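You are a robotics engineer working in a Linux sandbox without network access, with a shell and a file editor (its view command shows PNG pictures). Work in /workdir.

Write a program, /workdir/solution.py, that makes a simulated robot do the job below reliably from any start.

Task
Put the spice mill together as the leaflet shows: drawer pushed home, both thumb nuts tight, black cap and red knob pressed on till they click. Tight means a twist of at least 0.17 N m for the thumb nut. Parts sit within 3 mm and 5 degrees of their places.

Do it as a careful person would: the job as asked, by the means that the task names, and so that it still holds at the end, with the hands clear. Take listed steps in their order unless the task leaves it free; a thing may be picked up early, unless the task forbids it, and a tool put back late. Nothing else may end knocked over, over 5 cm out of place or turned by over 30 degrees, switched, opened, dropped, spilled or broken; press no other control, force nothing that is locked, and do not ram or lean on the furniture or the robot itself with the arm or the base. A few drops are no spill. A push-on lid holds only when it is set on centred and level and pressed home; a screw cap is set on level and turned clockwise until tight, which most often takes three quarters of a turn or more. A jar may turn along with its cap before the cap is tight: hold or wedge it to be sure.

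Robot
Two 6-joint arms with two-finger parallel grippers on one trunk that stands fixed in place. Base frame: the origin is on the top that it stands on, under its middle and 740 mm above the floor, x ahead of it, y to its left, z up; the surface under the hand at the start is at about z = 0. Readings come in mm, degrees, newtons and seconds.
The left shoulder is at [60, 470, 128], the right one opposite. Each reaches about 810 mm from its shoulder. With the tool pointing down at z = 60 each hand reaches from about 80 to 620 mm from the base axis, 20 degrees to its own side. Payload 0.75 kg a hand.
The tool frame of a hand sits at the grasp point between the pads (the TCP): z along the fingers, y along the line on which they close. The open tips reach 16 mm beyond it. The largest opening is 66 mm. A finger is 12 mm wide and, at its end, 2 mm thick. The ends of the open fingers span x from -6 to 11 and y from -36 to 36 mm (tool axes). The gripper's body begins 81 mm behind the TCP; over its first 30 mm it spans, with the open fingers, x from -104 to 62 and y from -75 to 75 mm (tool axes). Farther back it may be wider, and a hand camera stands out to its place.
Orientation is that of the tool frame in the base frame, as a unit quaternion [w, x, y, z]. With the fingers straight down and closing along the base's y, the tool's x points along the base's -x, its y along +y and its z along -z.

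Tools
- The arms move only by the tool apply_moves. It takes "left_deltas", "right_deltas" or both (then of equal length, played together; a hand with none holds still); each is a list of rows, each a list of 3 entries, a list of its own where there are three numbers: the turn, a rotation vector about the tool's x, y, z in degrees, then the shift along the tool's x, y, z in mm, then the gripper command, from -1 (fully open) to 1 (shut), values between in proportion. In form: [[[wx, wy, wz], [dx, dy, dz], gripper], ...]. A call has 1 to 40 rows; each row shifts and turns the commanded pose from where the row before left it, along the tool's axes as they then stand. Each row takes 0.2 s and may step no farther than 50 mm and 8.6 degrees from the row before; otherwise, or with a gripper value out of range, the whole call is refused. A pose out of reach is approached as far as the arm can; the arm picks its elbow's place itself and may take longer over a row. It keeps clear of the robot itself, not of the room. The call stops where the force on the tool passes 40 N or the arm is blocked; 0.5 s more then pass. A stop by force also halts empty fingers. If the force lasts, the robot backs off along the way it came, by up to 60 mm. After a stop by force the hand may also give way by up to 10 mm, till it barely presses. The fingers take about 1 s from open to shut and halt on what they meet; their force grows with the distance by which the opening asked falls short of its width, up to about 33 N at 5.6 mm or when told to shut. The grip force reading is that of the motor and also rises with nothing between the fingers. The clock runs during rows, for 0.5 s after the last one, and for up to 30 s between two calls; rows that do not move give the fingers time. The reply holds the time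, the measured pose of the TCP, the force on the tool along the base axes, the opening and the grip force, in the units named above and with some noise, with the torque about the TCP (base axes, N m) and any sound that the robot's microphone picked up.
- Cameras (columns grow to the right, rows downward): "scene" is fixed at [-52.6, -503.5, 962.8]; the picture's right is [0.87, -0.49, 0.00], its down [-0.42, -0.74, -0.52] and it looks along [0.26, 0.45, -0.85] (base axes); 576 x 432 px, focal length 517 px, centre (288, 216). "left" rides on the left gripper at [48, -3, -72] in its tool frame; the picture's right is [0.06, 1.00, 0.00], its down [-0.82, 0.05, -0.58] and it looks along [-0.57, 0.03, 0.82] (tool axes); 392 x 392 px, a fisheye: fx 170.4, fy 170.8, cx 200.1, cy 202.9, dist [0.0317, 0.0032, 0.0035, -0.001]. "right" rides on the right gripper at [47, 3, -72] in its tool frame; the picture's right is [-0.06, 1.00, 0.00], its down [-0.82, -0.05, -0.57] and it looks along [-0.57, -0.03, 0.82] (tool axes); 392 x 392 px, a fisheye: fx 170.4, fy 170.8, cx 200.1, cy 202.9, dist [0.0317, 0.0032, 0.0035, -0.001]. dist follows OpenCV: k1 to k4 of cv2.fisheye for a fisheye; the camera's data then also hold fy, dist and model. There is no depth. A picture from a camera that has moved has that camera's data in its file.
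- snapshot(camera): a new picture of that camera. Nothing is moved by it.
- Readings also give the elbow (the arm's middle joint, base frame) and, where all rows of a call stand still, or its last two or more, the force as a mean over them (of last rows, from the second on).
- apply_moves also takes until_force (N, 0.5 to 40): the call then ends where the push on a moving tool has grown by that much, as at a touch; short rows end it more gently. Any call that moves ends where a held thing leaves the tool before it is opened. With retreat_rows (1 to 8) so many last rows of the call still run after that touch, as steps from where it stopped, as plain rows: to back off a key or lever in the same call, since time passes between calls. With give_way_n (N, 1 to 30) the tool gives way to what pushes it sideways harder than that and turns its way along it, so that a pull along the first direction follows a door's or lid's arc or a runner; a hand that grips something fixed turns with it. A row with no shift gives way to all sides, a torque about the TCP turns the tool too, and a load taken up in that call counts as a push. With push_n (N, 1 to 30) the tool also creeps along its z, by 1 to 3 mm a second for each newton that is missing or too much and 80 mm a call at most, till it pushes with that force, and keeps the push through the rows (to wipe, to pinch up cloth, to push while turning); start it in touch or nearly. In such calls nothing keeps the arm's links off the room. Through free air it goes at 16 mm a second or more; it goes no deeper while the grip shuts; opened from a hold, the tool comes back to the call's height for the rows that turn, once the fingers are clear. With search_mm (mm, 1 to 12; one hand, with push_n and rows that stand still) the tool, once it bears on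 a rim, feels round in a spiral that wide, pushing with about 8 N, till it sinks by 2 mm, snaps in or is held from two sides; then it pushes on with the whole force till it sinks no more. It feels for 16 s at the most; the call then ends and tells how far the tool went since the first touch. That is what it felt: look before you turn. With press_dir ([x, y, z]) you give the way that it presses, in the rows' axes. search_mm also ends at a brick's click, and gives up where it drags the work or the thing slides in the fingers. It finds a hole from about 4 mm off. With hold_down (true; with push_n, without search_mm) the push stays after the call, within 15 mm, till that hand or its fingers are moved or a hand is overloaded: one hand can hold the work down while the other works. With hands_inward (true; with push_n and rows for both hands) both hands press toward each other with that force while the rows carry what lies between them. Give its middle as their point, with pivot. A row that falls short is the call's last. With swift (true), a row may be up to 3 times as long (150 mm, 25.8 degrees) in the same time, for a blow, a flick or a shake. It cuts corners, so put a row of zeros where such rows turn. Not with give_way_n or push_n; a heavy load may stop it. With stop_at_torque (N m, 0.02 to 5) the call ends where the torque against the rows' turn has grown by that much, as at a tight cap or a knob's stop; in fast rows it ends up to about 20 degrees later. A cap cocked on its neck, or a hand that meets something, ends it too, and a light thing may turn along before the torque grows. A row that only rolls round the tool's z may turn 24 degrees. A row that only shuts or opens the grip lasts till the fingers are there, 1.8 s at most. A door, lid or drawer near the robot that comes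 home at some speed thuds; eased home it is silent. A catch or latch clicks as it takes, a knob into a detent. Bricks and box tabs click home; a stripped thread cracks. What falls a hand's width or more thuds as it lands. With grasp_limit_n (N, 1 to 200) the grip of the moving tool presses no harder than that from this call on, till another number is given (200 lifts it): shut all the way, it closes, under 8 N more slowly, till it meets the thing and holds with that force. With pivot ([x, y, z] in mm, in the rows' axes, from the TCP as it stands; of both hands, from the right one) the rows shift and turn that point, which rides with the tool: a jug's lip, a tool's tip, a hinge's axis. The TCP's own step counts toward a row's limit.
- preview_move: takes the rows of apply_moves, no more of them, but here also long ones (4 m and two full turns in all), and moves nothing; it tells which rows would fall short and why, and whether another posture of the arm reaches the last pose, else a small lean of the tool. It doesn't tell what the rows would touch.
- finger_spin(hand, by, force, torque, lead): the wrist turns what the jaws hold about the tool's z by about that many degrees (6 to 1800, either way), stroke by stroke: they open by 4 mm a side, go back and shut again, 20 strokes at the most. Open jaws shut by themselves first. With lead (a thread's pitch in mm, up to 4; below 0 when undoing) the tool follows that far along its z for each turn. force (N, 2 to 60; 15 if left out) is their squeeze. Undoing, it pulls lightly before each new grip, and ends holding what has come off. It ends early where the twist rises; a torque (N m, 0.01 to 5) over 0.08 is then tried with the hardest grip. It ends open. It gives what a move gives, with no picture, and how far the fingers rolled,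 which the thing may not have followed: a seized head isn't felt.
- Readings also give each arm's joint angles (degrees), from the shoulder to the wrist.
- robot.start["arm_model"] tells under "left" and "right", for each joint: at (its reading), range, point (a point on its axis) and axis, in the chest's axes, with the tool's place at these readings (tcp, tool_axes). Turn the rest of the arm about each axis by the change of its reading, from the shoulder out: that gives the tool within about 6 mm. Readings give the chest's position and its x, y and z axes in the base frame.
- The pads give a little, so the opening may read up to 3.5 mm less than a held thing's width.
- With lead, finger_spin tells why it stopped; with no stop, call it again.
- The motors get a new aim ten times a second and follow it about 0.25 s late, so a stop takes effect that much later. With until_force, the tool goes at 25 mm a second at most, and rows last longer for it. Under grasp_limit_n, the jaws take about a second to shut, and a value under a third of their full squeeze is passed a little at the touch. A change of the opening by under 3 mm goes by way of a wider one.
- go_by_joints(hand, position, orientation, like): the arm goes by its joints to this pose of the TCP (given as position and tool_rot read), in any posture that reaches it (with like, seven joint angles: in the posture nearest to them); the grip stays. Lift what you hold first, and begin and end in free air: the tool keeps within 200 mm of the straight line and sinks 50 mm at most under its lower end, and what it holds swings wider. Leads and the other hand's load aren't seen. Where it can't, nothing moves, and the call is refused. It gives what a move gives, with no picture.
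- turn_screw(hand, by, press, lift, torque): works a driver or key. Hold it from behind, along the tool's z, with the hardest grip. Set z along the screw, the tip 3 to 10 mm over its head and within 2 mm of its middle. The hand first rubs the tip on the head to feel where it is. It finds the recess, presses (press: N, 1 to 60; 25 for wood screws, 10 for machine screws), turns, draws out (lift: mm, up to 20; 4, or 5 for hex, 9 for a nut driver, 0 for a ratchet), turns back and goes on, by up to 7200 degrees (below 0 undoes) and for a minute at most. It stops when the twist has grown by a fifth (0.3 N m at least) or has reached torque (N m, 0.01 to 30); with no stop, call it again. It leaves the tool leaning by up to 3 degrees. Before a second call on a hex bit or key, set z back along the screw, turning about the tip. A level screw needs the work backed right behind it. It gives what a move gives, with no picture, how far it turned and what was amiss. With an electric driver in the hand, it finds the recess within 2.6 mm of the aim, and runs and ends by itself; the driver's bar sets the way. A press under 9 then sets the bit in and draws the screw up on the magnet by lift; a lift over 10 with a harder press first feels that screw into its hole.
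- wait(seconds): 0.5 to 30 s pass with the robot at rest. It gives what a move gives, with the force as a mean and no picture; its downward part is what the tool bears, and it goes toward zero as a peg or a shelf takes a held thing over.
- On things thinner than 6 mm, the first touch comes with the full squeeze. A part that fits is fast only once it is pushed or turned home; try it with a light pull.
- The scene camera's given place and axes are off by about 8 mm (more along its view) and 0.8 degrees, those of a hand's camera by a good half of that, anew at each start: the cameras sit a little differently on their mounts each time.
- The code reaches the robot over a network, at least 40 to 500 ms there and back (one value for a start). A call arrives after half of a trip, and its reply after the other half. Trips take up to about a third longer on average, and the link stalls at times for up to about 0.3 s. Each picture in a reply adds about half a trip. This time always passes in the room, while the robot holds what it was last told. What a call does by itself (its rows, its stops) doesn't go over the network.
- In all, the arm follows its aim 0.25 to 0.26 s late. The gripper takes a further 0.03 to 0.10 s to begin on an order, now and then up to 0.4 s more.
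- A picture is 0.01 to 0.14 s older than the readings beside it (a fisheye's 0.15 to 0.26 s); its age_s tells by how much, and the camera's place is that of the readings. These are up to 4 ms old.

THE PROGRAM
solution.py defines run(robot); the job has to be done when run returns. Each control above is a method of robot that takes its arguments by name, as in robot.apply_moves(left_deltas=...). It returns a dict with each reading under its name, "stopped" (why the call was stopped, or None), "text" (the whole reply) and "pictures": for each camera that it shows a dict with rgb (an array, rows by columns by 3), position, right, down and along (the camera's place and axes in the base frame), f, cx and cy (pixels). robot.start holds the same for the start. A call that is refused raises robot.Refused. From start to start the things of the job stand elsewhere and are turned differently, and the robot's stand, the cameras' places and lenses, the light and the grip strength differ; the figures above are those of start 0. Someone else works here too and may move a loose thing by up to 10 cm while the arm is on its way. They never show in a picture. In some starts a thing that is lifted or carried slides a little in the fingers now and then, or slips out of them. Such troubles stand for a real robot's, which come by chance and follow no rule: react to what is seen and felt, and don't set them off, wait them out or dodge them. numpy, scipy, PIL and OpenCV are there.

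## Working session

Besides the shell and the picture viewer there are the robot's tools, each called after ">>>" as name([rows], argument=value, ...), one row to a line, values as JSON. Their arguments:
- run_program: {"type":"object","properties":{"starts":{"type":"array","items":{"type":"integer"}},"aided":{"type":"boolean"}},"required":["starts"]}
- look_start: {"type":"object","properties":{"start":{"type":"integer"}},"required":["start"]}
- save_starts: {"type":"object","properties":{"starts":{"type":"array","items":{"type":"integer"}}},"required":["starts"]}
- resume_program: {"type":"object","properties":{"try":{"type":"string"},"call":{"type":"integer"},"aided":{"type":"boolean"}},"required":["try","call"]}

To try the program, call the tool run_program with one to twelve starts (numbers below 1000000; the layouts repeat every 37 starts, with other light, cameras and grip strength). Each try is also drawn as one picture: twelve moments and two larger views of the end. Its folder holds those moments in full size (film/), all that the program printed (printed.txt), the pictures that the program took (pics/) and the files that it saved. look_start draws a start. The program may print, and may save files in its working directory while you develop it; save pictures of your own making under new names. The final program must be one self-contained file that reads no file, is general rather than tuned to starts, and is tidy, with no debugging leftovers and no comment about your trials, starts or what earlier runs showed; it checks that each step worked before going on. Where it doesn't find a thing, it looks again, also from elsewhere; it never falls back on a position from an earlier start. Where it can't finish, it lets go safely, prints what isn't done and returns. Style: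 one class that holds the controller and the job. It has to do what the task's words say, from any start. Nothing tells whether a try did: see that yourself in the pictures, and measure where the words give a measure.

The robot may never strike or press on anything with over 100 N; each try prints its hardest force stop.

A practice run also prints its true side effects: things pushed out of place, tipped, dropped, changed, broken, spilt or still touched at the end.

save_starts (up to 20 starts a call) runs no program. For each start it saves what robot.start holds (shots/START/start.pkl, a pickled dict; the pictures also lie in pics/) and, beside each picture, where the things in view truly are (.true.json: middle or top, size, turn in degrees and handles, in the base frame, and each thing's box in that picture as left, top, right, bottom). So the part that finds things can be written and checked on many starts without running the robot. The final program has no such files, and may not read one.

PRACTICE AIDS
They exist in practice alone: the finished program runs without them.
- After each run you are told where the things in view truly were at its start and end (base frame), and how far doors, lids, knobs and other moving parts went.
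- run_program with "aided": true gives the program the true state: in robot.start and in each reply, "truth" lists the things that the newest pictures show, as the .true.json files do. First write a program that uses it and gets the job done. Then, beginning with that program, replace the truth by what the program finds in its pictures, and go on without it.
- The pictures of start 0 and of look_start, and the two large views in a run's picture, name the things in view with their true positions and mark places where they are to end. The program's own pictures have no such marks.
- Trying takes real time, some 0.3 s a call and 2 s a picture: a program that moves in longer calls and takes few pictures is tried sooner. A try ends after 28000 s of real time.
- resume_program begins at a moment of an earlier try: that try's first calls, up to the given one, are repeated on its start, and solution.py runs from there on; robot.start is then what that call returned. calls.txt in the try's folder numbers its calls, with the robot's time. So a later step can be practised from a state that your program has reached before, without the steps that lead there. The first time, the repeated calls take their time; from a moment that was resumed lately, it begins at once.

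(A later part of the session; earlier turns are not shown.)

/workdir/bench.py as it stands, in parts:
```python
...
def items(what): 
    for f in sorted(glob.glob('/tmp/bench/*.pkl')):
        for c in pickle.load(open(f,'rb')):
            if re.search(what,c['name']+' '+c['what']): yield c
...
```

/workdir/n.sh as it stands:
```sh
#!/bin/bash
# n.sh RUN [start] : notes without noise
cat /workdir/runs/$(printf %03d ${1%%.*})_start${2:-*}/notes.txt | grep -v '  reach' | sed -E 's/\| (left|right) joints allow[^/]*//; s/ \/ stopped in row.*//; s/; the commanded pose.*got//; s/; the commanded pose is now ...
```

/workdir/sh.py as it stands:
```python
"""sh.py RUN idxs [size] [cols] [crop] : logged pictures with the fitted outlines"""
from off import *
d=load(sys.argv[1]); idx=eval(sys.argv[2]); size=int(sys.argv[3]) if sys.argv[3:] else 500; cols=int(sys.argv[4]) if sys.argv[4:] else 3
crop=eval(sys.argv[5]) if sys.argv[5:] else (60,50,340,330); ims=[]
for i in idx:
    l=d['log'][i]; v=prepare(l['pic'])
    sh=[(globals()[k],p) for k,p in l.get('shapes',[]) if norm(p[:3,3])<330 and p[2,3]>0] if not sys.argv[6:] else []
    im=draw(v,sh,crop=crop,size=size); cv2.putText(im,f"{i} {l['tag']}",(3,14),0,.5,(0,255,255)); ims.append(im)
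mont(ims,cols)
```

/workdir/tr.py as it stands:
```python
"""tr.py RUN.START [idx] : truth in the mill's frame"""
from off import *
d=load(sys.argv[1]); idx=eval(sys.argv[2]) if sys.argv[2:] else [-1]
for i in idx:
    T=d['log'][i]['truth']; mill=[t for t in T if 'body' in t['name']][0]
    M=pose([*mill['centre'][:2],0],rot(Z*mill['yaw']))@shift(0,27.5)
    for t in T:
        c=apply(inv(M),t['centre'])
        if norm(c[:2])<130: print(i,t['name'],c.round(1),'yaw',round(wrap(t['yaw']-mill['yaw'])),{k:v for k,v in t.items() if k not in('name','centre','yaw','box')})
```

```bash
cd /workdir; for s in 27 28 30 31 32; do echo "--- $s"; W=150 ./n.sh 42 $s | grep -E "TROUBLE|END"; done; echo; W=185 ./n.sh 42 29 | sed -n '/===== bridge/,$p' | grep -v "close_in\|=====" | head -90
```

```text
--- 27
639 p159 1126s TROUBLE the crank comes down beside its seat
726 p181 1270s TROUBLE the black cap is no longer there
END t 1395.1 cpu 103 real 1257 in calls 1077 MB 482
--- 28
END t 1090.6 cpu 86 real 1035 in calls 883 MB 482
--- 30
804 p190 1202s TROUBLE the crank has swung round
866 p206 1292s TROUBLE the crank has swung round
END t 1448.2 cpu 114 real 1331 in calls 1144 MB 482
--- 31
181 p63 318s TROUBLE the fingers came down on something
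729 p179 1162s TROUBLE the crank has swung round
750 p185 1191s TROUBLE the crank has swung round
END t 1320.2 cpu 108 real 1199 in calls 1022 MB 490
--- 32
END t 1211.7 cpu 92 real 1149 in calls 978 MB 482

250 p81 426s plan 0.93 left True -0.00
253 p82 432s bridge check 0.62 @[300.3 417.1 28.6] t3.2 err[-5. 4. -0.] T0 y-0
258 p83 437s bridge check 0.62 @[300.4 416.8 28.7] t3.1 err[-5. 4. -0.] T0 y0
261 p84 441s bridge check 0.63 @[300.2 417. 28.8] t3.1 err[-5. 4. -0.] T0 y-0
262 p84 442s bridge shut 22.10 @[300.2 417. 28.8] t3.1 err[-5. 4. -0.] T0 y-0
264 p85 444s bridge held 0.65 held[ 2.9 0.1 10.4] ax[-0.2 0.1] 
266 p86 449s bridge measure 0.49 0.38 [-2.85 -2.22 65.93] [ 1.22 0.17 -0.43] held[ 2.8 0.1 10.2] ax[-0.4 0.8] true[ -1.8 -2.4 197. ] y-180 t2
270 p87 454s bridge measure 0.51 0.41 [ 0.89 -0.09 -0.93] [ 0.4 0.57 -0.33] held[ 2.8 0.1 10.1] ax[-0.5 1.2] true[ 0.7 0.1 183. ] y-180 t1
274 p88 459s bridge measure 0.51 0.38 [-0.75 0.54 -0.27] [ 0.3 -0.54 -0.12] held[ 2.8 0.1 10.1] ax[-0.5 1.4] true[ 0.5 1.1 183. ] y-180 t1
278 p89 465s bridge measure 0.53 0.40 [1.21 0.41 1.6 ] [-0.35 0.75 -0.04] held[ 2.9 0.1 10.1] ax[-0.5 1.4] true[ 1.7 0.3 186. ] y-180 t0
282 p90 470s bridge measure 0.51 0.30 [-1.99 0.94 -2.36] [-0.66 -2.16 0.3 ] held[ 2.8 0.1 10.2] ax[-0.4 1.5] true[ 0.7 0.1 154. ] y-180 t0
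290 p91 481s wide 0.05 0.42 0.63
290 p91 481s bridge measure 0.42 0.44 [-3.25 -7.23 19.77] [ 7.55 -29.86 0.57] held[0.2 0.2 1.2] ax[-29.2 8.6] true[ -4.2 -5.9 173. ] y179 t30
293 p91 486s TROUBLE the bridge slipped out of the fingers
299 p92 495s bridge first -0.07 @[267.1 89.9 134.4] t79.9 err[152. -15. 130.] T0 y82
305 p95 510s bridge first 0.06 @[311. -13.5 58.6] t59.8 err[ 196. -118. 55.] T0 y-8
307 p96 517s bridge second 0.01 @[315.1 -5. 24.3] t31.4 err[ 200. -110. 20.] T0 y78
309 p97 520s bridge first 0.09 @[341.7 37.3 55.3] t44.6 err[227. -68. 51.] T0 y74
311 p98 522s bridge second 0.04 @[352.4 32.9 20.3] t82.8 err[237. -72. 16.] T0 y73
314 p99 538s bridge first 0.13 @[ 264.5 -107.3 18. ] t73.9 err[ 149. -212. 14.] T0 y-6
316 p100 542s bridge second 0.10 @[ 264.6 -105. 9.9] t74.0 err[ 150. -210. 6.] T0 y-6
353 p117 613s bridge first 0.43 @[109.7 107.1 6.5] t10.1 err[-5. 2. 3.] T0 y-1
355 p118 619s bridge second 0.69 @[109.7 106.6 5.8] t0.3 err[-5. 2. 2.] T0 y-1
355 p118 619s plan 2.11 left True -10.00
358 p119 630s bridge check 0.56 @[110.2 106.1 5.3] t0.4 err[-5. 1. 1.] T0 y-1
362 p120 634s bridge check 0.54 @[110. 106. 5.1] t0.3 err[-5. 1. 1.] T0 y-1
365 p121 638s bridge check 0.48 @[109.9 106.1 5.4] t0.3 err[-5. 1. 1.] T0 y-1
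366 p121 639s bridge shut 21.60 @[109.9 106.1 5.4] t0.3 err[-5. 1. 1.] T0 y-1
368 p122 641s bridge held 0.59 held[ 3. 0.1 13.4] ax[10. -0.3] 
370 p123 650s bridge measure 0.53 0.49 [ 0.03 2.43 63.52] [-0.88 -0.03 0.13] held[ 2.9 0. 13.3] ax[10. -0.1] true[ 2.3 2.5 194. ] y-180 t1
374 p124 654s bridge measure 0.50 0.45 [-0.07 0.86 -1.4 ] [-0.14 -0.05 0.04] held[ 3. 0. 13.3] ax[10. -0.] true[ 1.7 0.3 182. ] y-180 t1
381 p125 662s bridge measure 0.50 0.45 [ 0.07 0.43 -0.78] [ 0.22 -0.1 -0.04] held[ 3. 0. 13.3] ax[10.1 0. ] true[ 1.7 0.3 183. ] y-180 t1
389 p126 673s wide 0.15 0.46 0.48
389 p126 673s bridge measure 0.46 0.38 [ -3.95 -10.38 10.09] [ 0.88 -36.35 3.92] held[3.6 0.1 9.6] ax[40.8 -1. ] true[ -4.1 -11. 165. ] y-176 t35
389 p126 673s TROUBLE the left hand cannot reach there
393 p127 684s bridge measure 0.54 0.28 [-0.15 -1.53 58.65] [ 0.49 -1.61 -0.57] held[3.7 0.1 9.7] ax[40.8 -1.5] true[ 2. -0.1 194. ] y0 t2
397 p128 689s bridge measure 0.54 0.36 [-1.1 1.57 1.78] [-0.43 -0.49 -0.5 ] held[3.7 0.1 9.7] ax[40.8 -1.6] true[ 1.5 -2.2 190. ] y0 t1
401 p129 694s bridge measure 0.53 0.31 [-1.07 0.11 1.32] [-0.19 -0.13 0.3 ] held[3.7 0.1 9.7] ax[40.8 -1.7] true[ 1. -0.3 187. ] y1 t1
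405 p130 699s bridge measure 0.53 0.40 [ 0.05 0.27 -0.93] [ 0.16 -0.03 0.31] held[3.7 0.1 9.7] ax[40.8 -1.8] true[ 0. -0.6 185. ] y1 t1
415 p131 712s wide 0.03 0.48 0.48
415 p131 712s bridge measure 0.48 0.28 [ 6.02 4.97 17.61] [-4. 30.97 -1.3 ] held[ 9.5 0.1 -4.3] ax[15.1 0.3] true[ -7. -1.4 172. ] y-2 t31
421 p132 720s wide 0.02 0.41 0.48
421 p132 720s bridge measure 0.41 0.40 [ 6.03 0.54 16.69] [ 6.5 33.1 -1.72] held[ 6.1 -0.3 -12.4] ax[-17.5 -3.8] true[ -8.5 0.3 170. ] y1 t35
429 p133 732s wide 0.03 0.35 0.48
429 p133 732s bridge measure 0.35 0.24 [0.09 0.71 5.67] [ 1.47 46.2 -3.41] held[ 8.7 -0.3 -10.9] ax[-50.9 -3.6] true[ -8.7 -2.9 171. ] y-3 t33
429 p133 732s TROUBLE the left hand cannot reach there
433 p134 744s wide 0.25 0.40 0.48
443 p135 759s bridge first 0.64 @[329.4 204.3 5.5] t6.5 err[-5. 2. 2.] T0 y-1
445 p136 765s bridge second 0.74 @[329.4 204. 5.3] t0.1 err[-5. 2. 1.] T0 y-1
445 p136 765s plan 2.99 left True -0.00
448 p137 770s bridge check 0.52 @[330.3 204.2 5. ] t0.3 err[-4. 2. 1.] T0 y-1
455 p138 778s bridge check 0.47 @[330.3 204.2 5. ] t0.4 err[-4. 2. 1.] T0 y-1
458 p139 782s bridge check 0.42 @[330.2 204.4 5.1] t0.5 err[-4. 2. 1.] T0 y-1
459 p139 784s bridge shut 21.70 @[330.2 204.4 5.1] t0.5 err[-4. 2. 1.] T0 y-1
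461 p140 785s bridge held 0.54 held[ 2.8 0. 13.3] ax[-0. -0.1] true[ 13.6 145.9 33. ] y-162 t0
463 p141 789s bridge measure 0.50 0.37 [ 0.37 -1.13 64.23] [0.38 1.84 0.27] held[ 2.8 0. 13.4] ax[0.3 0.3] true[ 0.5 -2.5 195. ] y-179 t1
467 p142 795s bridge measure 0.50 0.36 [-0.97 1.07 -1.15] [ 0.01 -0.57 -0.39] held[ 2.8 0. 13.5] ax[0.2 0.2] true[ -0.2 0.4 183. ] y-180 t1
471 p143 800s bridge measure 0.54 0.38 [-0.69 -0.59 0.16] [-0.03 -0.28 -0.1 ] held[ 2.8 0. 13.3] ax[0. 0.1] true[ 0.3 -1.5 184. ] y-179 t0
475 p144 805s bridge measure 0.53 0.37 [-1.05 1.02 0.53] [-0.38 -0.22 0.16] held[ 2.7 0. 13.3] ax[-0. -0.] true[ 0. -0.6 185. ] y-179 t0
485 p145 819s wide 0.12 0.12 0.42
485 p145 819s bridge measure 0.12 0.14 [ 1.89 8.13 -8.13] [-3. 0.2 0.03] held[ 2.6 0.1 13.2] ax[-0.5 0.1] true[ -8.2 -0.7 180. ] y-179 t31
 call 491 {} STOP r4: the force on the tool passed its limit at 40 N (the readings are from after the stop) / stops so far: 1, the hardest at 40 N
495 p146 833s wide 0.07 0.16 0.42
495 p146 833s bridge measure 0.16 0.22 [-9.05 -8.5 7.34] [ 6.3 -5.73 -0.33] held[-4.7 -0.1 14.3] ax[-5.5 3. ] true[-11.4 -11.9 187. ] y179 t32
503 p147 845s wide 0.15 0.16 0.42
503 p147 845s bridge measure 0.15 0.11 [ -7.85 -31.56 24.11] [ 7.46 -2.66 -1.05] held[-4.2 -0. 14. ] ax[-5.3 3.2] true[ -3.5 -6.7 192. ] y-177 t26
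 call 504 {'until_force': 38} STOP r9: the force on the tool passed its limit at 40 N (the readings are from after the stop) / stops so far: 2, the hardest at 40 N
505 p148 848s wide 0.16 0.16 0.42
505 p148 848s bridge measure 0.16 0.12 [ -6.17 -39.66 54.58] [ 3.2 -1.46 -0.13] held[-3.2 -0.1 13.3] ax[-5.2 3.4] true[ -7.6 -6.8 193. ] y-176 t28
505 p148 848s TROUBLE the bridge comes down beside its seat
509 p149 854s wide 0.15 0.12 0.42
509 p149 854s bridge measure 0.15 0.21 [-1.44 3.15 66.76] [ 0.19 0.42 -0.07] held[-4.8 0.1 15.3] ax[-4.5 4. ] true[ -0.6 36.5 196. ] y-174 t27
513 p150 859s wide 0.15 0.15 0.42
513 p150 859s bridge measure 0.15 0.15 [ -1.77 -23.77 -10.17] [ 5.3 -0.81 -0.13] held[-5.7 0.1 15.8] ax[-4.8 4. ] true[ 0.7 31.7 184. ] y-174 t28
517 p151 864s wide 0.15 0.15 0.42
517 p151 864s bridge measure 0.15 0.18 [ -1.6 23.49 -24.38] [-5.35 -0.67 0.87] held[-6. 0.2 16.2] ax[-4.6 4.1] true[ 3.6 59.4 186. ] y-172 t29
524 p152 874s wide 0.14 0.14 0.42
524 p152 874s bridge measure 0.14 0.17 [ -1.83 12.4 -13.19] [ 1.93 -0.4 0.19] held[-5.6 0.1 16.2] ax[-4.3 4. ] true[ 6.2 38.3 215. ] y-175 t27
531 p153 884s wide 0.16 0.15 0.42
531 p153 884s bridge measure 0.16 0.12 [-1.65 1.84 -4.14] [-1.46 -0.54 0.21] held[-5.9 0.1 16.5] ax[-4.1 4.1] true[ 7.9 24.3 201. ] y-174 t27
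535 p154 890s wide 0.15 0.15 0.42
535 p154 890s bridge measure 0.15 0.11 [-1.23 2.38 -2.44] [-0.81 -0.42 0.2 ] held[-6. 0.1 16.6] ax[-4.1 4.1] true[ 10.6 21.9 206. ] y-175 t26
542 p155 900s wide 0.13 0.14 0.42
542 p155 900s bridge measure 0.13 0.10 [-1.61 2.42 -1.57] [-0.83 -0.89 0.19] held[-6.3 0.2 16.7] ax[-4.2 4. ] true[ 12.3 19.3 210. ] y-175 t25
 call 543 {'until_force': np.float64(10.354101966249685)} / stops so far: 2, the hardest at 40 N
544 p156 903s wide 0.16 0.15 0.42
544 p156 903s bridge measure 0.16 0.12 [-1.76 -1.84 2.17] [ 1.99 0.04 -1.22] held[-5.9 0.3 16.7] ax[-4. 4.1] true[ 11.9 13. 185. ] y-177 t24
548 p157 908s bridge inspect 0.04 [-0.26 -0.07 -0.16 0.02 0.22 -2. ] true[-48.9 70.2 11. ] y-178 t44
551 p158 916s bridge inspect 0.04 [-0.62 -0.88 1.73 0.36 -0.32 3.58] true[-48.9 70.2 11. ] y-178 t44
553 p159 920s bridge inspect 0.10 [-1.13 -1.13 0.5 0.22 -0.37 1.08] true[-48.9 70.2 11. ] y-178 t44
```

```bash
cd /workdir && W=185 ./n.sh 42 29 | sed -n '/===== spindle/,/===== bridge/p' | grep -v "close_in\|=====\|check" | head -30; python3 tr.py 042.29 2>&1 | tail -n 30 | cut -c1-200 | head -5; python3 sh.py 042.29 80,86,88,90,124,125,130,144 480 4 "(110,70,290,250)" 2>&1 | tail -n 3
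```

```text
165 p60 316s plan 0.21 left True -0.00
184 p65 340s spindle shut 6.80 @[361.9 303.8 73. ] t0.3 err[-3. 4. 6.] T0 y-1
187 p66 345s spindle measure 0.15 0.43 [ 0.1 -1.59 41.6 ] [ 0.48 -0.78 -0.36] held[ 3.7 -0. 17.9] ax[-0.3 0.2] true[ -2.2 -0.4 161. ] y-90 t1
194 p67 353s spindle measure 0.16 0.41 [ 0.68 -0.12 0.7 ] [-0.4 0.23 0.22] held[ 3.7 -0. 18.4] ax[-0.3 0.2] true[ -0.1 -1. 157. ] y-90 t0
201 p68 362s spindle measure 0.14 0.43 [-0.55 0.88 0.57] [ 0.69 -0.29 0.11] held[ 3.7 -0. 18. ] ax[-0.3 0.2] true[ -0.2 -0. 158. ] y-90 t1
205 p69 366s spindle measure 0.15 0.41 [ 1.15 0.52 -0.1 ] [ 0.07 0.18 -0.06] held[ 3.7 -0. 17.9] ax[-0.3 0.2] true[ 0.1 -2. 157. ] y-90 t0
207 p70 369s spindle measure 0.14 0.44 [-0.4 0.65 0.4 ] [-0.24 -0.14 0.17] held[ 3.7 -0. 18.2] ax[-0.3 0.2] true[ -0.4 0.9 119. ] y-90 t0
211 p71 374s spindle inspect 0.20 [-0.16 0.3 -0.03 -0.29 -0.98 2.34] true[ -0.2 -0. 117. ] y-90 t0
CHECKPOINT 3 211
211 p71 374s plan 0.39 left True -0.00
222 p74 389s hopper shut 57.10 @[334.5 205.2 24.3] t0.1 err[-5. 3. 1.] T0
224 p75 390s hopper held 0.51 held[ 3. 0.1 10.5] ax[-0.4 0.1] true[ 28.4 151.2 52. ] y84 t0
226 p76 395s hopper measure 0.43 0.30 [ 3.54 -0.64 112.16] [ 0.16 0.09 -0.06] held[ 3.2 0.1 10.7] ax[-0.3 0.2] true[ -1. -1.2 215. ] y98 t0
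230 p77 399s hopper measure 0.44 0.30 [-0.23 0.22 -0.34] [0.07 0.05 0.02] held[ 3.1 0.1 10.8] ax[-0.3 0.2] true[ 2.9 -0.5 203. ] y98 t1
237 p78 409s hopper measure 0.36 0.29 [-1.27 -0.34 -1.09] [-0.46 -0.4 0.05] held[ 3.1 0.1 10.8] ax[-0.3 0.3] true[ 1.5 1.3 116. ] y98 t1
244 p79 419s hopper measure 0.36 0.28 [-0.03 -0.84 0.54] [0.22 0.16 0.02] held[ 3.1 0.1 10.8] ax[-0.3 0.3] true[ 0.5 1.1 119. ] y98 t0
246 p80 421s hopper measure 0.40 0.29 [-0.35 -0.1 0.84] [ 0.08 0.29 -0.13] held[ 3.1 0.1 10.7] ax[-0.3 0.2] true[ 0.7 0.1 104. ] y98 t0
250 p81 426s hopper inspect 0.32 [ 0.27 -0.01 0.78 -0.35 -0.09 0.13] true[ 0.7 0.1 104. ] y98 t0
CHECKPOINT 4 250
-1 spice mill body [  0.  -27.5  74. ] yaw 0 {'size': [140.0, 175.0, 148.0], 'tilt': 0, 'foot_top_z': [0.0, 148.0]}
-1 mill drawer [  0.1 -16.1  33. ] yaw 1 {'size': [59.0, 111.0, 36.0], 'tilt': 0, 'foot_top_z': [15.0, 51.0]}
-1 ring burr [ 1.  -0.3 80. ] yaw -180 {'size': [48.0, 48.0, 26.0], 'tilt': 0, 'foot_top_z': [67.0, 93.0]}
-1 burr spindle [  1.8  -3.2 117. ] yaw -89 {'size': [26.0, 26.0, 121.0], 'tilt': 3, 'foot_top_z': [55.0, 178.0]}
-1 copper hopper [  1.   -0.3 104. ] yaw 99 {'size': [58.0, 58.0, 46.0], 'tilt': 0, 'foot_top_z': [81.0, 127.0]}
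```

View /workdir/v/a.png

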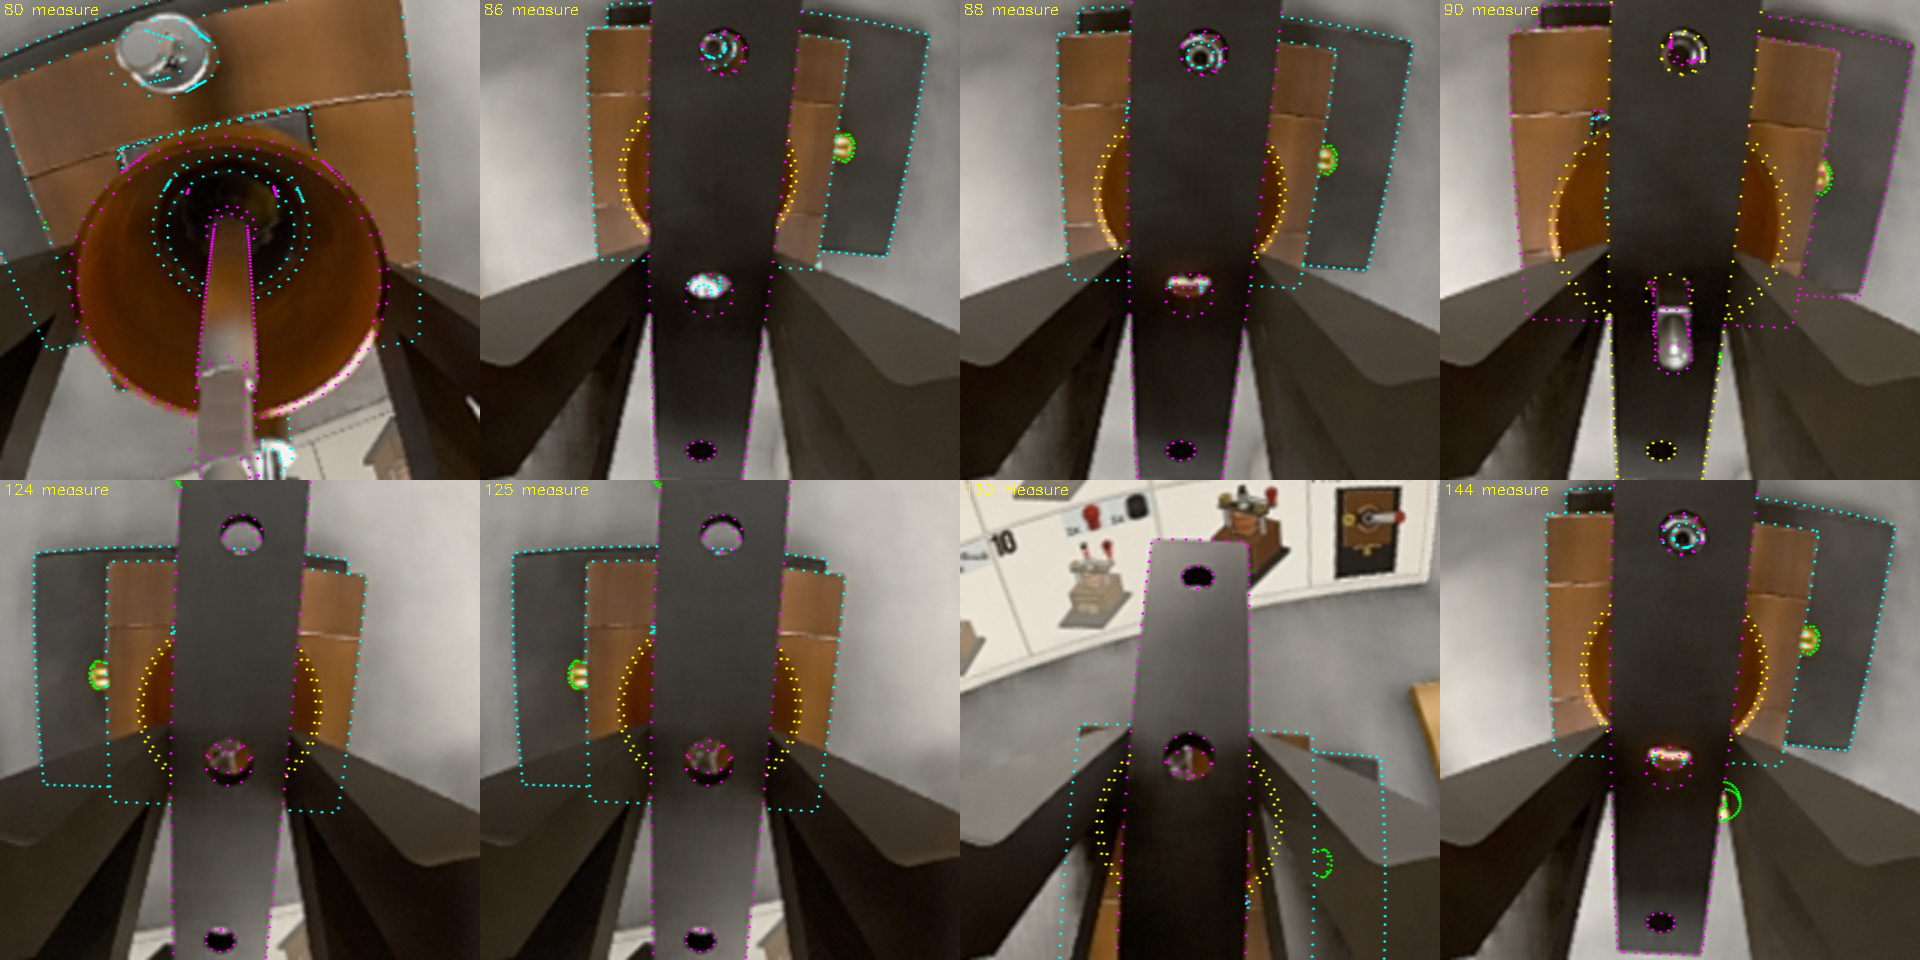

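```bash
cd /workdir && python3 bench.py 042 >/dev/null; cat > /tmp/s1.py <<'EOF'
import glob,re,numpy as np,collections
R=collections.defaultdict(list)
for f in sorted(glob.glob('runs/0[34][0-9]_*/notes.txt')):
    if int(f[5:8])<38 or int(f[5:8])==40: continue
    o='';u=None
    for l in open(f):
        m=re.match(r'\d+ p\d+ \S+ ([a-z ]+) check (\S+)',l)
        if m: u=float(m[2])
        m=re.match(r'\d+ p\d+ \S+ ([a-z ]+) measure (\S+) (\S+) \[(.*?)\] \[(.*?)\].*true\[(.*?)\] y(\S+) t(\d+)',l)
        if m:
            R[m[1]].append(float(m[2])/u)
            t=np.array(m[6].split(),float)
            if m[1]=='bridge' and t[2]<170:
                e=np.array(m[4].split(),float); r=np.array(m[5].split(),float)
                o+=f" |z{t[2]:.0f} {m[3]} e{e[0]:.1f},{e[1]:.1f} r{np.hypot(*r[:2]):.1f} T{t[0]:.1f},{t[1]:.1f} t{m[8]}"
        if 'search_mm' in l and o and last=='bridge': o+=' S'
        if l.startswith('====='): last=l.split()[1]
    if o: print(f[5:-10].replace('_start','.'),o[:190])
for k,v in R.items(): print(k,len(v),np.percentile(v,[1,3,10,50]).round(2))
EOF
python3 /tmp/s1.py
```

```text
038.11  |z156 0.35 e1.6,0.7 r0.6 T-1.2,0.7 t1 |z155 0.35 e-0.8,0.5 r0.2 T1.0,0.7 t1 |z154 0.33 e-0.8,-1.2 r0.3 T0.5,2.0 t0 |z132 0.31 e0.8,0.7 r0.4 T-0.3,0.2 t1
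038.12  |z153 0.34 e0.3,1.7 r1.1 T0.6,-0.4 t1 |z153 0.31 e-0.9,-0.6 r0.4 T0.5,0.6 t1 |z153 0.32 e-0.1,-1.6 r0.4 T-0.5,1.5 t0 |z132 0.28 e0.7,1.9 r1.2 T-0.4,-0.5 t0
038.17  |z156 0.40 e0.5,1.2 r0.1 T0.3,0.4 t1 |z156 0.36 e0.5,0.2 r0.4 T-0.7,0.1 t1 |z132 0.32 e1.0,0.1 r0.2 T0.5,-0.6 t0
038.18  |z153 0.34 e-0.8,0.1 r0.5 T-1.0,0.5 t0 |z155 0.33 e-0.6,0.6 r0.8 T0.0,0.6 t1 |z155 0.32 e0.6,0.7 r0.2 T0.1,-0.4 t0 |z132 0.33 e-0.4,0.3 r0.3 T-1.0,0.5 t1
038.8  |z154 0.35 e-1.5,0.1 r1.2 T1.2,0.1 t1 |z154 0.31 e1.3,-0.1 r0.7 T-1.1,1.8 t1 |z155 0.33 e-1.3,-0.3 r0.7 T-0.1,1.9 t2 |z132 0.32 e-0.1,-0.3 r0.5 T0.1,0.9 t2
039.20  |z155 0.34 e-1.2,-0.3 r0.2 T1.7,0.3 t1 |z154 0.35 e-0.3,1.2 r0.2 T0.9,-0.8 t1 |z155 0.35 e-0.5,0.7 r0.3 T0.7,0.1 t1 |z132 0.34 e0.8,0.2 r0.6 T-0.2,-0.0 t1
039.21  |z154 0.36 e0.7,0.6 r0.4 T-0.2,-0.0 t0 |z153 0.34 e0.6,-0.6 r0.4 T0.5,1.1 t0 |z155 0.36 e0.2,-0.2 r0.1 T0.5,1.1 t0 |z132 0.35 e-0.6,0.1 r0.1 T1.7,0.3 t0
039.22  |z159 0.30 e0.3,-1.1 r2.1 T2.2,0.1 t9 |z152 0.29 e-1.6,-1.3 r1.3 T2.8,-1.2 t9 |z157 0.33 e-0.1,2.8 r1.3 T1.3,-2.8 t9 |z150 0.31 e-0.3,5.6 r2.1 T1.3,-2.8 t21
039.25  |z154 0.38 e-1.7,-0.0 r0.7 T0.3,0.2 t1 |z155 0.36 e1.3,0.6 r0.6 T2.0,1.6 t0 |z154 0.35 e-0.9,0.2 r0.0 T0.8,2.3 t0 |z152 0.36 e2.2,1.6 r1.5 T3.8,2.9 t3 S |z132 0.34 e-1.5,0.5 r2.0 T-0.5,-1.0
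039.26  |z154 0.36 e-0.2,1.0 r0.4 T-0.6,-0.3 t0 |z156 0.36 e0.1,-0.0 r0.3 T-0.7,-1.3 t1 |z132 0.31 e0.7,0.2 r0.2 T0.3,-1.4 t0
041.12  |z156 0.37 e1.0,-0.1 r0.3 T-0.4,-0.5 t1 |z155 0.36 e-1.0,0.2 r0.3 T1.6,-0.4 t0 |z155 0.36 e-0.4,0.1 r0.2 T1.6,-0.4 t1 |z132 0.33 e-0.1,-1.0 r0.3 T0.5,0.6 t0
041.16  |z154 0.37 e0.3,0.8 r0.1 T1.1,0.8 t1 |z153 0.36 e0.2,-0.3 r0.4 T1.9,1.9 t1 |z151 0.35 e0.5,-0.5 r0.9 T1.9,1.9 t1 S |z132 0.33 e0.8,-0.0 r1.1 T1.1,0.8 t0
041.22  |z155 0.31 e0.2,-0.3 r0.4 T-0.0,-0.3 t1 |z132 0.30 e0.1,-1.3 r0.4 T0.2,0.7 t0
041.24  |z155 0.27 e1.2,0.2 r0.2 T-1.9,-1.0 t2 |z156 0.28 e1.3,-0.1 r0.2 T-1.0,-0.6 t2 |z156 0.30 e-2.4,0.6 r0.6 T0.3,-1.1 t2 |z132 0.24 e-0.0,0.1 r1.1 T-0.5,0.7 t2
041.5  |z152 0.35 e0.0,0.7 r0.5 T0.6,0.9 t0 |z153 0.35 e0.5,0.3 r0.4 T-0.4,0.8 t1 |z154 0.35 e-0.0,0.2 r0.2 T0.6,0.9 t1 |z132 0.29 e-0.4,0.8 r0.1 T0.7,-0.1 t2
041.8  |z155 0.30 e-0.0,-0.8 r0.8 T-0.1,-1.2 t0 |z157 0.32 e0.2,-0.6 r0.6 T0.7,-0.1 t0 |z153 0.32 e1.1,-1.5 r0.8 T0.9,-1.0 t1 |z132 0.27 e1.1,2.2 r0.9 T0.6,0.9 t1
042.27  |z153 0.30 e-0.8,-1.0 r1.5 T0.1,0.5 t2 |z153 0.30 e1.3,0.2 r0.7 T-0.5,-0.3 t1 |z153 0.31 e0.3,0.2 r0.3 T0.9,-0.1 t1 |z151 0.30 e0.4,0.2 r1.0 T-0.5,-0.3 t2 S |z132 0.30 e1.8,0.3 r0.8 T-1.1,-
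042.28  |z152 0.37 e0.6,-0.8 r0.4 T1.0,0.5 t1 |z156 0.40 e-0.9,1.4 r0.3 T0.0,2.5 t1 |z156 0.37 e0.1,1.0 r0.4 T1.0,1.5 t1 |z152 0.37 e2.7,0.3 r0.7 T3.0,0.5 t0 S |z144 0.30 e-0.2,-2.6 r10.5 T1.0,-1.5
042.29  |z154 0.30 e-2.0,0.9 r2.3 T0.7,0.1 t0 |z165 0.38 e-4.0,-10.4 r36.4 T-4.1,-11.0 t35
042.30  |z154 0.34 e-0.2,0.6 r0.7 T1.7,-0.3 t1 |z153 0.31 e0.7,0.6 r0.2 T0.8,0.3 t0 |z153 0.29 e0.5,0.3 r0.3 T-0.0,0.8 t0 |z132 0.30 e0.5,0.7 r0.4 T1.4,1.1 t1
042.31  |z153 0.29 e-0.8,0.5 r0.6 T0.2,1.0 t2 |z155 0.24 e-0.6,0.0 r0.5 T-0.4,2.9 t2 |z152 0.23 e0.4,0.3 r1.8 T-0.4,2.9 t1 S |z132 0.30 e-0.3,0.4 r0.2 T0.5,0.0 t0
042.32  |z155 0.33 e1.2,-0.6 r0.5 T0.5,0.6 t0 |z155 0.33 e-0.1,-0.1 r0.2 T1.6,-0.4 t1 |z132 0.27 e0.3,-0.3 r0.1 T1.6,-0.4 t1
drawer 114 [0.59 0.63 0.76 0.95]
ring burr 120 [0.71 0.73 0.79 1.04]
spindle 104 [0.28 0.32 0.4  0.68]
hopper 118 [0.5  0.54 0.62 0.81]
bridge 198 [0.33 0.36 0.58 0.8 ]
thumb nut 166 [0.38 0.69 0.78 0.94]
spacer 84 [0.58 0.6  0.63 0.95]
crank 85 [0.63 0.69 0.76 0.89]
red knob 103 [0.41 0.43 0.63 0.91]
black cap 75 [0.47 0.5  0.72 0.91]
```

```bash
cd /workdir && W=170 ./n.sh 42 30 | sed -n '/===== red knob/,$p' | grep -v "close_in\|=====\|check\|first\|second" | head -48;  W=170 ./n.sh 42 27 | grep -B6 "beside"
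```

```text
749 p177 1130s plan 2.93 right True -30.00
774 p181 1160s red knob shut 23.50 @[405.5 -99. 19.1] t1.5 err[12. -1. 1.] T0
776 p182 1162s red knob held 0.61 held[ 4.3 -0.1 9.4] ax[29.3 0.1] 
778 p183 1170s crank crank 0.40 0.10 -3.12 true[ 36.4 0.5 161. ] y0 t4
778 p183 1170s red knob measure 0.57 0.40 [-6.21 -2.84 35.46] [-1.09 0.41 3. ] held[ 4.3 -0.1 9.3] ax[29.1 0.2] true[ 70.7 2.6 204. ] y70 t4
782 p184 1174s crank crank 0.28 0.16 -10.10 true[ 36.4 0.5 161. ] y0 t4
782 p184 1174s red knob measure 0.57 0.40 [-0.87 0.82 -0.36] [-1.03 -0.07 0.03] held[ 4.4 -0.1 9.2] ax[29. 0.2] true[ 70.1 -4.1 190. ] y68 t4
786 p185 1178s crank crank 0.39 0.20 9.25 true[ 36.4 0.5 161. ] y0 t4
786 p185 1178s red knob measure 0.58 0.41 [17.15 2.41 -2.68] [ 0.1 0.87 -12.36] held[ 4.5 -0.1 9.1] ax[28.9 0.3] true[ 68.7 -4.4 188. ] y68 t3
793 p186 1186s crank crank 0.27 0.12 -0.65 true[ 36.4 0.5 161. ] y0 t4
793 p186 1186s red knob measure 0.62 0.37 [-0.29 -0.24 -1.54] [ 0.44 -0.58 -0.17] held[ 4.3 -0.2 9.5] ax[28.8 0.3] true[ 68.5 12.3 190. ] y80 t3
795 p187 1188s crank crank 0.19 0.10 64.13 true[ 35.8 -0.4 161. ] y-2 t4
795 p187 1188s red knob measure 0.56 0.33 [ 0.27 0.93 -2.78] [-0.4 -0.13 0.11] held[ 4.4 -0.2 9.3] ax[28.8 0.3] true[ 68.8 10.9 172. ] y80 t3
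798 p188 1192s crank crank 0.26 0.14 19.50 true[ 36.4 0.5 162. ] y-2 t8
798 p188 1192s red knob measure 0.56 0.35 [-1. 0.31 -0.59] [-1.35 2.43 0.33] held[ 4.4 -0.2 9.3] ax[28.8 0.3] true[ 69.3 11.7 171. ] y81 t3
801 p189 1197s wide 0.34 0.48 0.67
801 p189 1197s crank crank 0.20 0.11 -1.16 true[ 36.9 1.3 163. ] y-1 t10
801 p189 1197s red knob measure 0.48 0.33 [-3.06 0.19 -3.96] [-2.38 -3.97 0.69] held[ 4.6 -0.2 9.4] ax[37. -0.3] true[ 70.6 15.6 169. ] y84 t11
804 p190 1202s wide 0.26 0.53 0.67
804 p190 1202s crank crank 0.33 0.12 -12.53 true[ 36. -7.6 161. ] y-13 t5
804 p190 1202s TROUBLE the crank has swung round
820 p193 1228s plan 12.26 right False -50.00
831 p196 1242s red knob shut 23.80 @[ 228.6 -257.1 13.6] t81.7 err[14. -0. 3.] T81
833 p197 1244s red knob held 0.44 held[ 8. -0.1 15.7] ax[44. 1.] 
847 p200 1268s plan 1.83 right True -20.00
858 p203 1282s red knob shut 23.90 @[ 230.2 -249.9 19.4] t0.3 err[12. 0. 1.] T0
860 p204 1284s red knob held 0.57 held[ 1.9 -0.1 8.3] ax[19.2 0. ] 
862 p205 1287s crank crank 0.75 0.64 -11.65 true[ 36. -7.6 161. ] y-13 t5
862 p205 1287s red knob measure 0.53 0.37 [-1.31 3.29 27.33] [ 0.86 -1.31 -2.69] held[ 2.1 -0.1 8. ] ax[19.1 0. ] true[ 71.5 -16.8 198. ] y89 t5
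866 p206 1292s crank crank 0.75 0.67 -27.61 true[ 36. -7.6 161. ] y-13 t5
866 p206 1292s TROUBLE the crank has swung round
870 p207 1296s crank crank 0.83 0.64 -12.48 true[ 36. -7.6 161. ] y-13 t5
870 p207 1296s red knob measure 0.56 0.33 [-14.97 21.14 15.17] [ 0.39 2.12 -14.28] held[ 2. -0.1 8.1] ax[19. 0.] true[ 66.4 -38.3 190. ] y91 t2
874 p208 1301s crank crank 0.99 0.88 -11.83 true[ 36. -7.6 161. ] y-13 t5
874 p208 1301s red knob measure 0.55 0.39 [1.14 0.14 4.71] [-0.92 -0.86 -0.92] held[ 2.1 -0.1 7.9] ax[19. 0.] true[ 70.4 -14.9 194. ] y105 t3
884 p209 1313s crank crank 0.96 0.83 -11.77 true[ 36. -7.6 161. ] y-13 t5
884 p209 1313s red knob measure 0.55 0.37 [-0.78 -0.13 1.66] [-0.93 -0. 0.17] held[ 2.1 -0.1 8. ] ax[18.9 0. ] true[ 71.2 -15.4 190. ] y106 t3
888 p210 1317s crank crank 0.94 0.80 -11.78 true[ 36. -7.6 161. ] y-13 t5
888 p210 1317s red knob measure 0.55 0.37 [ 0. 1.09 -0.17] [-0.05 -0.18 0.38] held[ 2.1 -0.1 8. ] ax[18.9 -0. ] true[ 69.9 -15.7 189. ] y106 t3
890 p211 1320s crank crank 1.04 0.83 -10.81 true[ 36. -7.6 161. ] y-11 t5
890 p211 1320s red knob measure 0.58 0.38 [-1.43 -0.22 5.32] [-0.05 -0.69 -1.24] held[ 2.2 -0.1 8. ] ax[18.9 -0. ] true[ 71.8 -14.6 178. ] y106 t3
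CHECKPOINT 10 895
899 p212 1338s crank crank 0.84 0.29 -11.58 true[ 35.7 -6.2 161. ] y-11 t5
899 p212 1338s plan 4.49 right True 30.00
913 p215 1357s black cap shut 14.70 @[ 216.2 -322.5 8.1] t5.0 err[12. -2. 0.] T0
915 p216 1359s black cap held 0.51 held[ 1.9 -0.3 12.6] ax[-24.2 0.5] 
917 p217 1364s black cap measure 0.52 0.31 [ 2.59 2.92 22.06] [-0.07 -0.09 -0.02] held[ 1.8 -0.4 13. ] ax[-24.2 0.5] true[ -1.4 0.5 199. ] y-167 t1
924 p218 1372s black cap measure 0.45 0.30 [ 0.47 -0.53 1.52] [-0.11 -0.27 0.2 ] held[ 1.8 -0.4 13.1] ax[-24.3 0.5] true[ 2.5 -0.8 191. ] y-167 t1
630 p156 1103s crank measure 0.25 0.31 [-12.76 2.29 37.25] [-0.01 37.49 1.31] held[4.7 0.5 5. ] ax[-48.9 0.4] true[ 32. 1.2 198. ] y-1 t1
634 p157 1109s crank measure 0.22 0.27 [ 0.1 0.05 -0.28] [-0.02 -0.16 -0.77] held[4.5 0.5 5.5] ax[-48.8 0.4] true[ 29.4 -0.7 213. ] y-2 t37
636 p158 1112s wide 0.03 0.36 0.29
636 p158 1112s crank measure 0.36 0.21 [-0.56 1.64 5.61] [-1.64 -1.86 -0.84] held[ 3.9 0.4 -0.3] ax[-48.1 1.8] true[ 44.2 1. 172. ] y-1 t4
 call 637 {'push_n': 8, 'search_mm': 3} / the left tool went since the first touch: [-0.7, -8.7, -1.9]
639 p159 1126s crank measure 0.28 0.22 [ 5.58 -3.35 -1.21] [-1.74 0.47 1.14] held[ 2.9 0.4 -0.9] ax[-49.3 1.9] true[ 52. -3.5 160. ] y1 t4
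639 p159 1126s TROUBLE the crank comes down beside its seat
```

```bash
cd /workdir; wc -l src/*; cat src/l_fit.py
```

```text
    95 src/a_geom.py
   132 src/b_shape.py
    39 src/c_arm.py
   192 src/d_vis.py
    76 src/e_hand.py
   125 src/f_parts.py
   333 src/g_move.py
   207 src/h_survey.py
   252 src/i_find.py
   197 src/j_plan.py
   231 src/k_pick.py
   115 src/l_fit.py
   145 src/m_screw.py
    73 src/n_drawer.py
   199 src/p_job.py
    38 src/x1.py
    35 src/x10.py
    41 src/x2.py
    65 src/x3.py
    33 src/x4.py
    14 src/x5.py
    15 src/x6.py
    16 src/x7.py
     5 src/x8.py
     5 src/x9.py
    57 src/x_base.py
    97 src/x_log.py
  2832 total

    # ------------------------------------------------------------ fitting parts on

    def tool_for(self, part, goal):
        """The tool's pose that has the held part at a goal, which is given from its seat."""
        return self.seat_of(part) @ goal @ inv(part.held)

    def follow_crank(self, view):
        """Keeps the knob's seat on the crank, which may have swung."""
        yaw = self.crank_heading()
        if self.fit_crank(view) and abs(wrap(self.crank_heading() - yaw)) > 15:
            raise Trouble('the crank has swung round')

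    def measure(self, arm, part, goal, slack=2.0):
        """Looks where the held part is; gives its pose against a goal."""
        view = self.look(arm)
        if part.form is SPINDLE:
            a = self.fit_slide(view, part)
            if a < 0.045 and part.holder is not None:
                raise Trouble('the spindle has shifted in the fingers')
        else:
            a = self.fit_held(view, part, slack / 2)
        b = self.fit_mill(view, slack)
        if part.form is KNOB:
            self.follow_crank(view)
        miss = inv(self.seat_of(part) @ goal) @ self.tool_at(arm) @ part.held
        self.note('measure', (a, b, miss[:3, 3], rotvec(miss)), part)
        return miss

    def align(self, arm, part, goal, within, onward=-Z, point=0 * Z):
        """Brings a point of the held part in line with a goal, by eye."""
        for _ in range(3):
            self.reach(arm, self.tool_for(part, goal), self.seat_of(part)[:3, :3] @ onward, 1.2,
                       apply(part.held, point))
            miss = self.measure(arm, part, goal)
            if norm(np.cross(apply(miss, point) - point, onward)) < within and norm(rotvec(miss)) < 1.8:
                return

    def press(self, arm, force, steps=(pose(),) * 2, **options):
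        """Pushes straight down."""
        reply = self.send(arm, steps, push_n=force,
                          press_dir=(-self.tool_at(arm)[2, :3]).tolist(), **options)
        self.relax(arm)
        return reply

    def way_left(self, arm, part, goal):
        """Looks how far the held part is over a goal, and that it is going on straight."""
        miss = self.measure(arm, part, goal)
        if tilt_of(miss) > 13:
            part.askew = part.form is not SPINDLE
            raise Trouble('the %s has turned in the fingers' % part.name)
        if norm(miss[:2, 3]) > 5:
            raise Trouble('the %s comes down beside its seat' % part.name)
        return miss[2, 3]

    def lower(self, arm, part, goal):
        """Lowers the held part onto its seat, and feels for the way where it catches."""
        goal, self.clicked = goal @ shift(z=part.rest), False
        for count in range(6):
            if count % 2:
                self.press(arm, 8, search_mm=3)
            else:
                self.go_on(arm, self.tool_for(part, goal @ shift(z=-3)),
                           until_force=min(7 + 1.5 * norm(arm.force), 38))
            if self.clicked and part.clicks or self.way_left(arm, part, goal) < 3:
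                return
        raise Trouble('the %s does not go down' % part.name)

    def bring(self, arm, part, goal):
        if part.form is SPINDLE and part.holder is None:
            self.park(arm)
            a = self.fit_held(self.look(arm), part, 3.0)
            self.note('parked', a, part)
        self.travel(arm, self.tool_for(part, goal @ shift(z=part.stops[0] + 14)))
        self.measure(arm, part, goal, 5)
        for stop in part.stops:
            self.align(arm, part, goal @ shift(z=stop + 3), 0.6 if part.width < 30 else 0.9)

    def fit_seated(self, view, part, goal, reach):
        """Measures how a part sits near its goal on the mill; says whether it is seen there."""
        part.sits, part.seated = goal, True
        self.fit_mill(view, 3, part)
        if part.form is KNOB:
            self.follow_crank(view)
            goal = part.seat
        mill, out = self.fixtures['mill'].place, way_out(part)
        back, item = inv(view.camera) @ mill, (view, part.form, self.covers(view.camera, [part]))
        found = max((fit_edges([item], lambda x: [back @ nudge(goal, x)],
                               np.r_[1 + 0.5 * reach * np.abs(out), 1.5, 1.5, 5], (2, 1.5, 1.2, 1.2),
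                               np.r_[way * out, 0, 0, 0]) for way in range(0, reach + 1, 3)),
                    key=lambda fit: fit.score - 0.006 * min(abs(fit.x[:3] @ out), 6))
        part.sits = nudge(goal, found.x)
        self.move_mill(mill)
        self.note('inspect', (found.score, found.x), part)
        return found.score > {'spindle': 0.125, 'thumb nut': 0.2}.get(part.name, 0.15)

    def inspect(self, view, part, goal, most=np.inf, reach=6):
        """How far a part stands out of its seat; if it is not seen, or seems to stand out by
        more than most, it is also looked at from elsewhere."""
        top, seen = apply(self.fixtures['mill'].place @ goal, part.form.high * Z), []
        for looks_left in (2, 1, 0):
            if self.fit_seated(view, part, goal, reach):
                seen.append((part.sits - part.seat)[:3, 3] @ way_out(part))
            if seen and (seen[-1] < most or len(seen) == 2 or not looks_left):
                return min(seen)
            if looks_left:
                view = self.peer(top, 60, view)
        part.seated, part.lost = False, True
        raise Trouble('the %s is not on the mill' % part.name)

    def leave(self, arm, part, goal):
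        """Lets go of a part on the mill."""
        self.release(arm, part)
        part.sits, part.seated = part.seat @ goal, True
        self.lift(arm)
```

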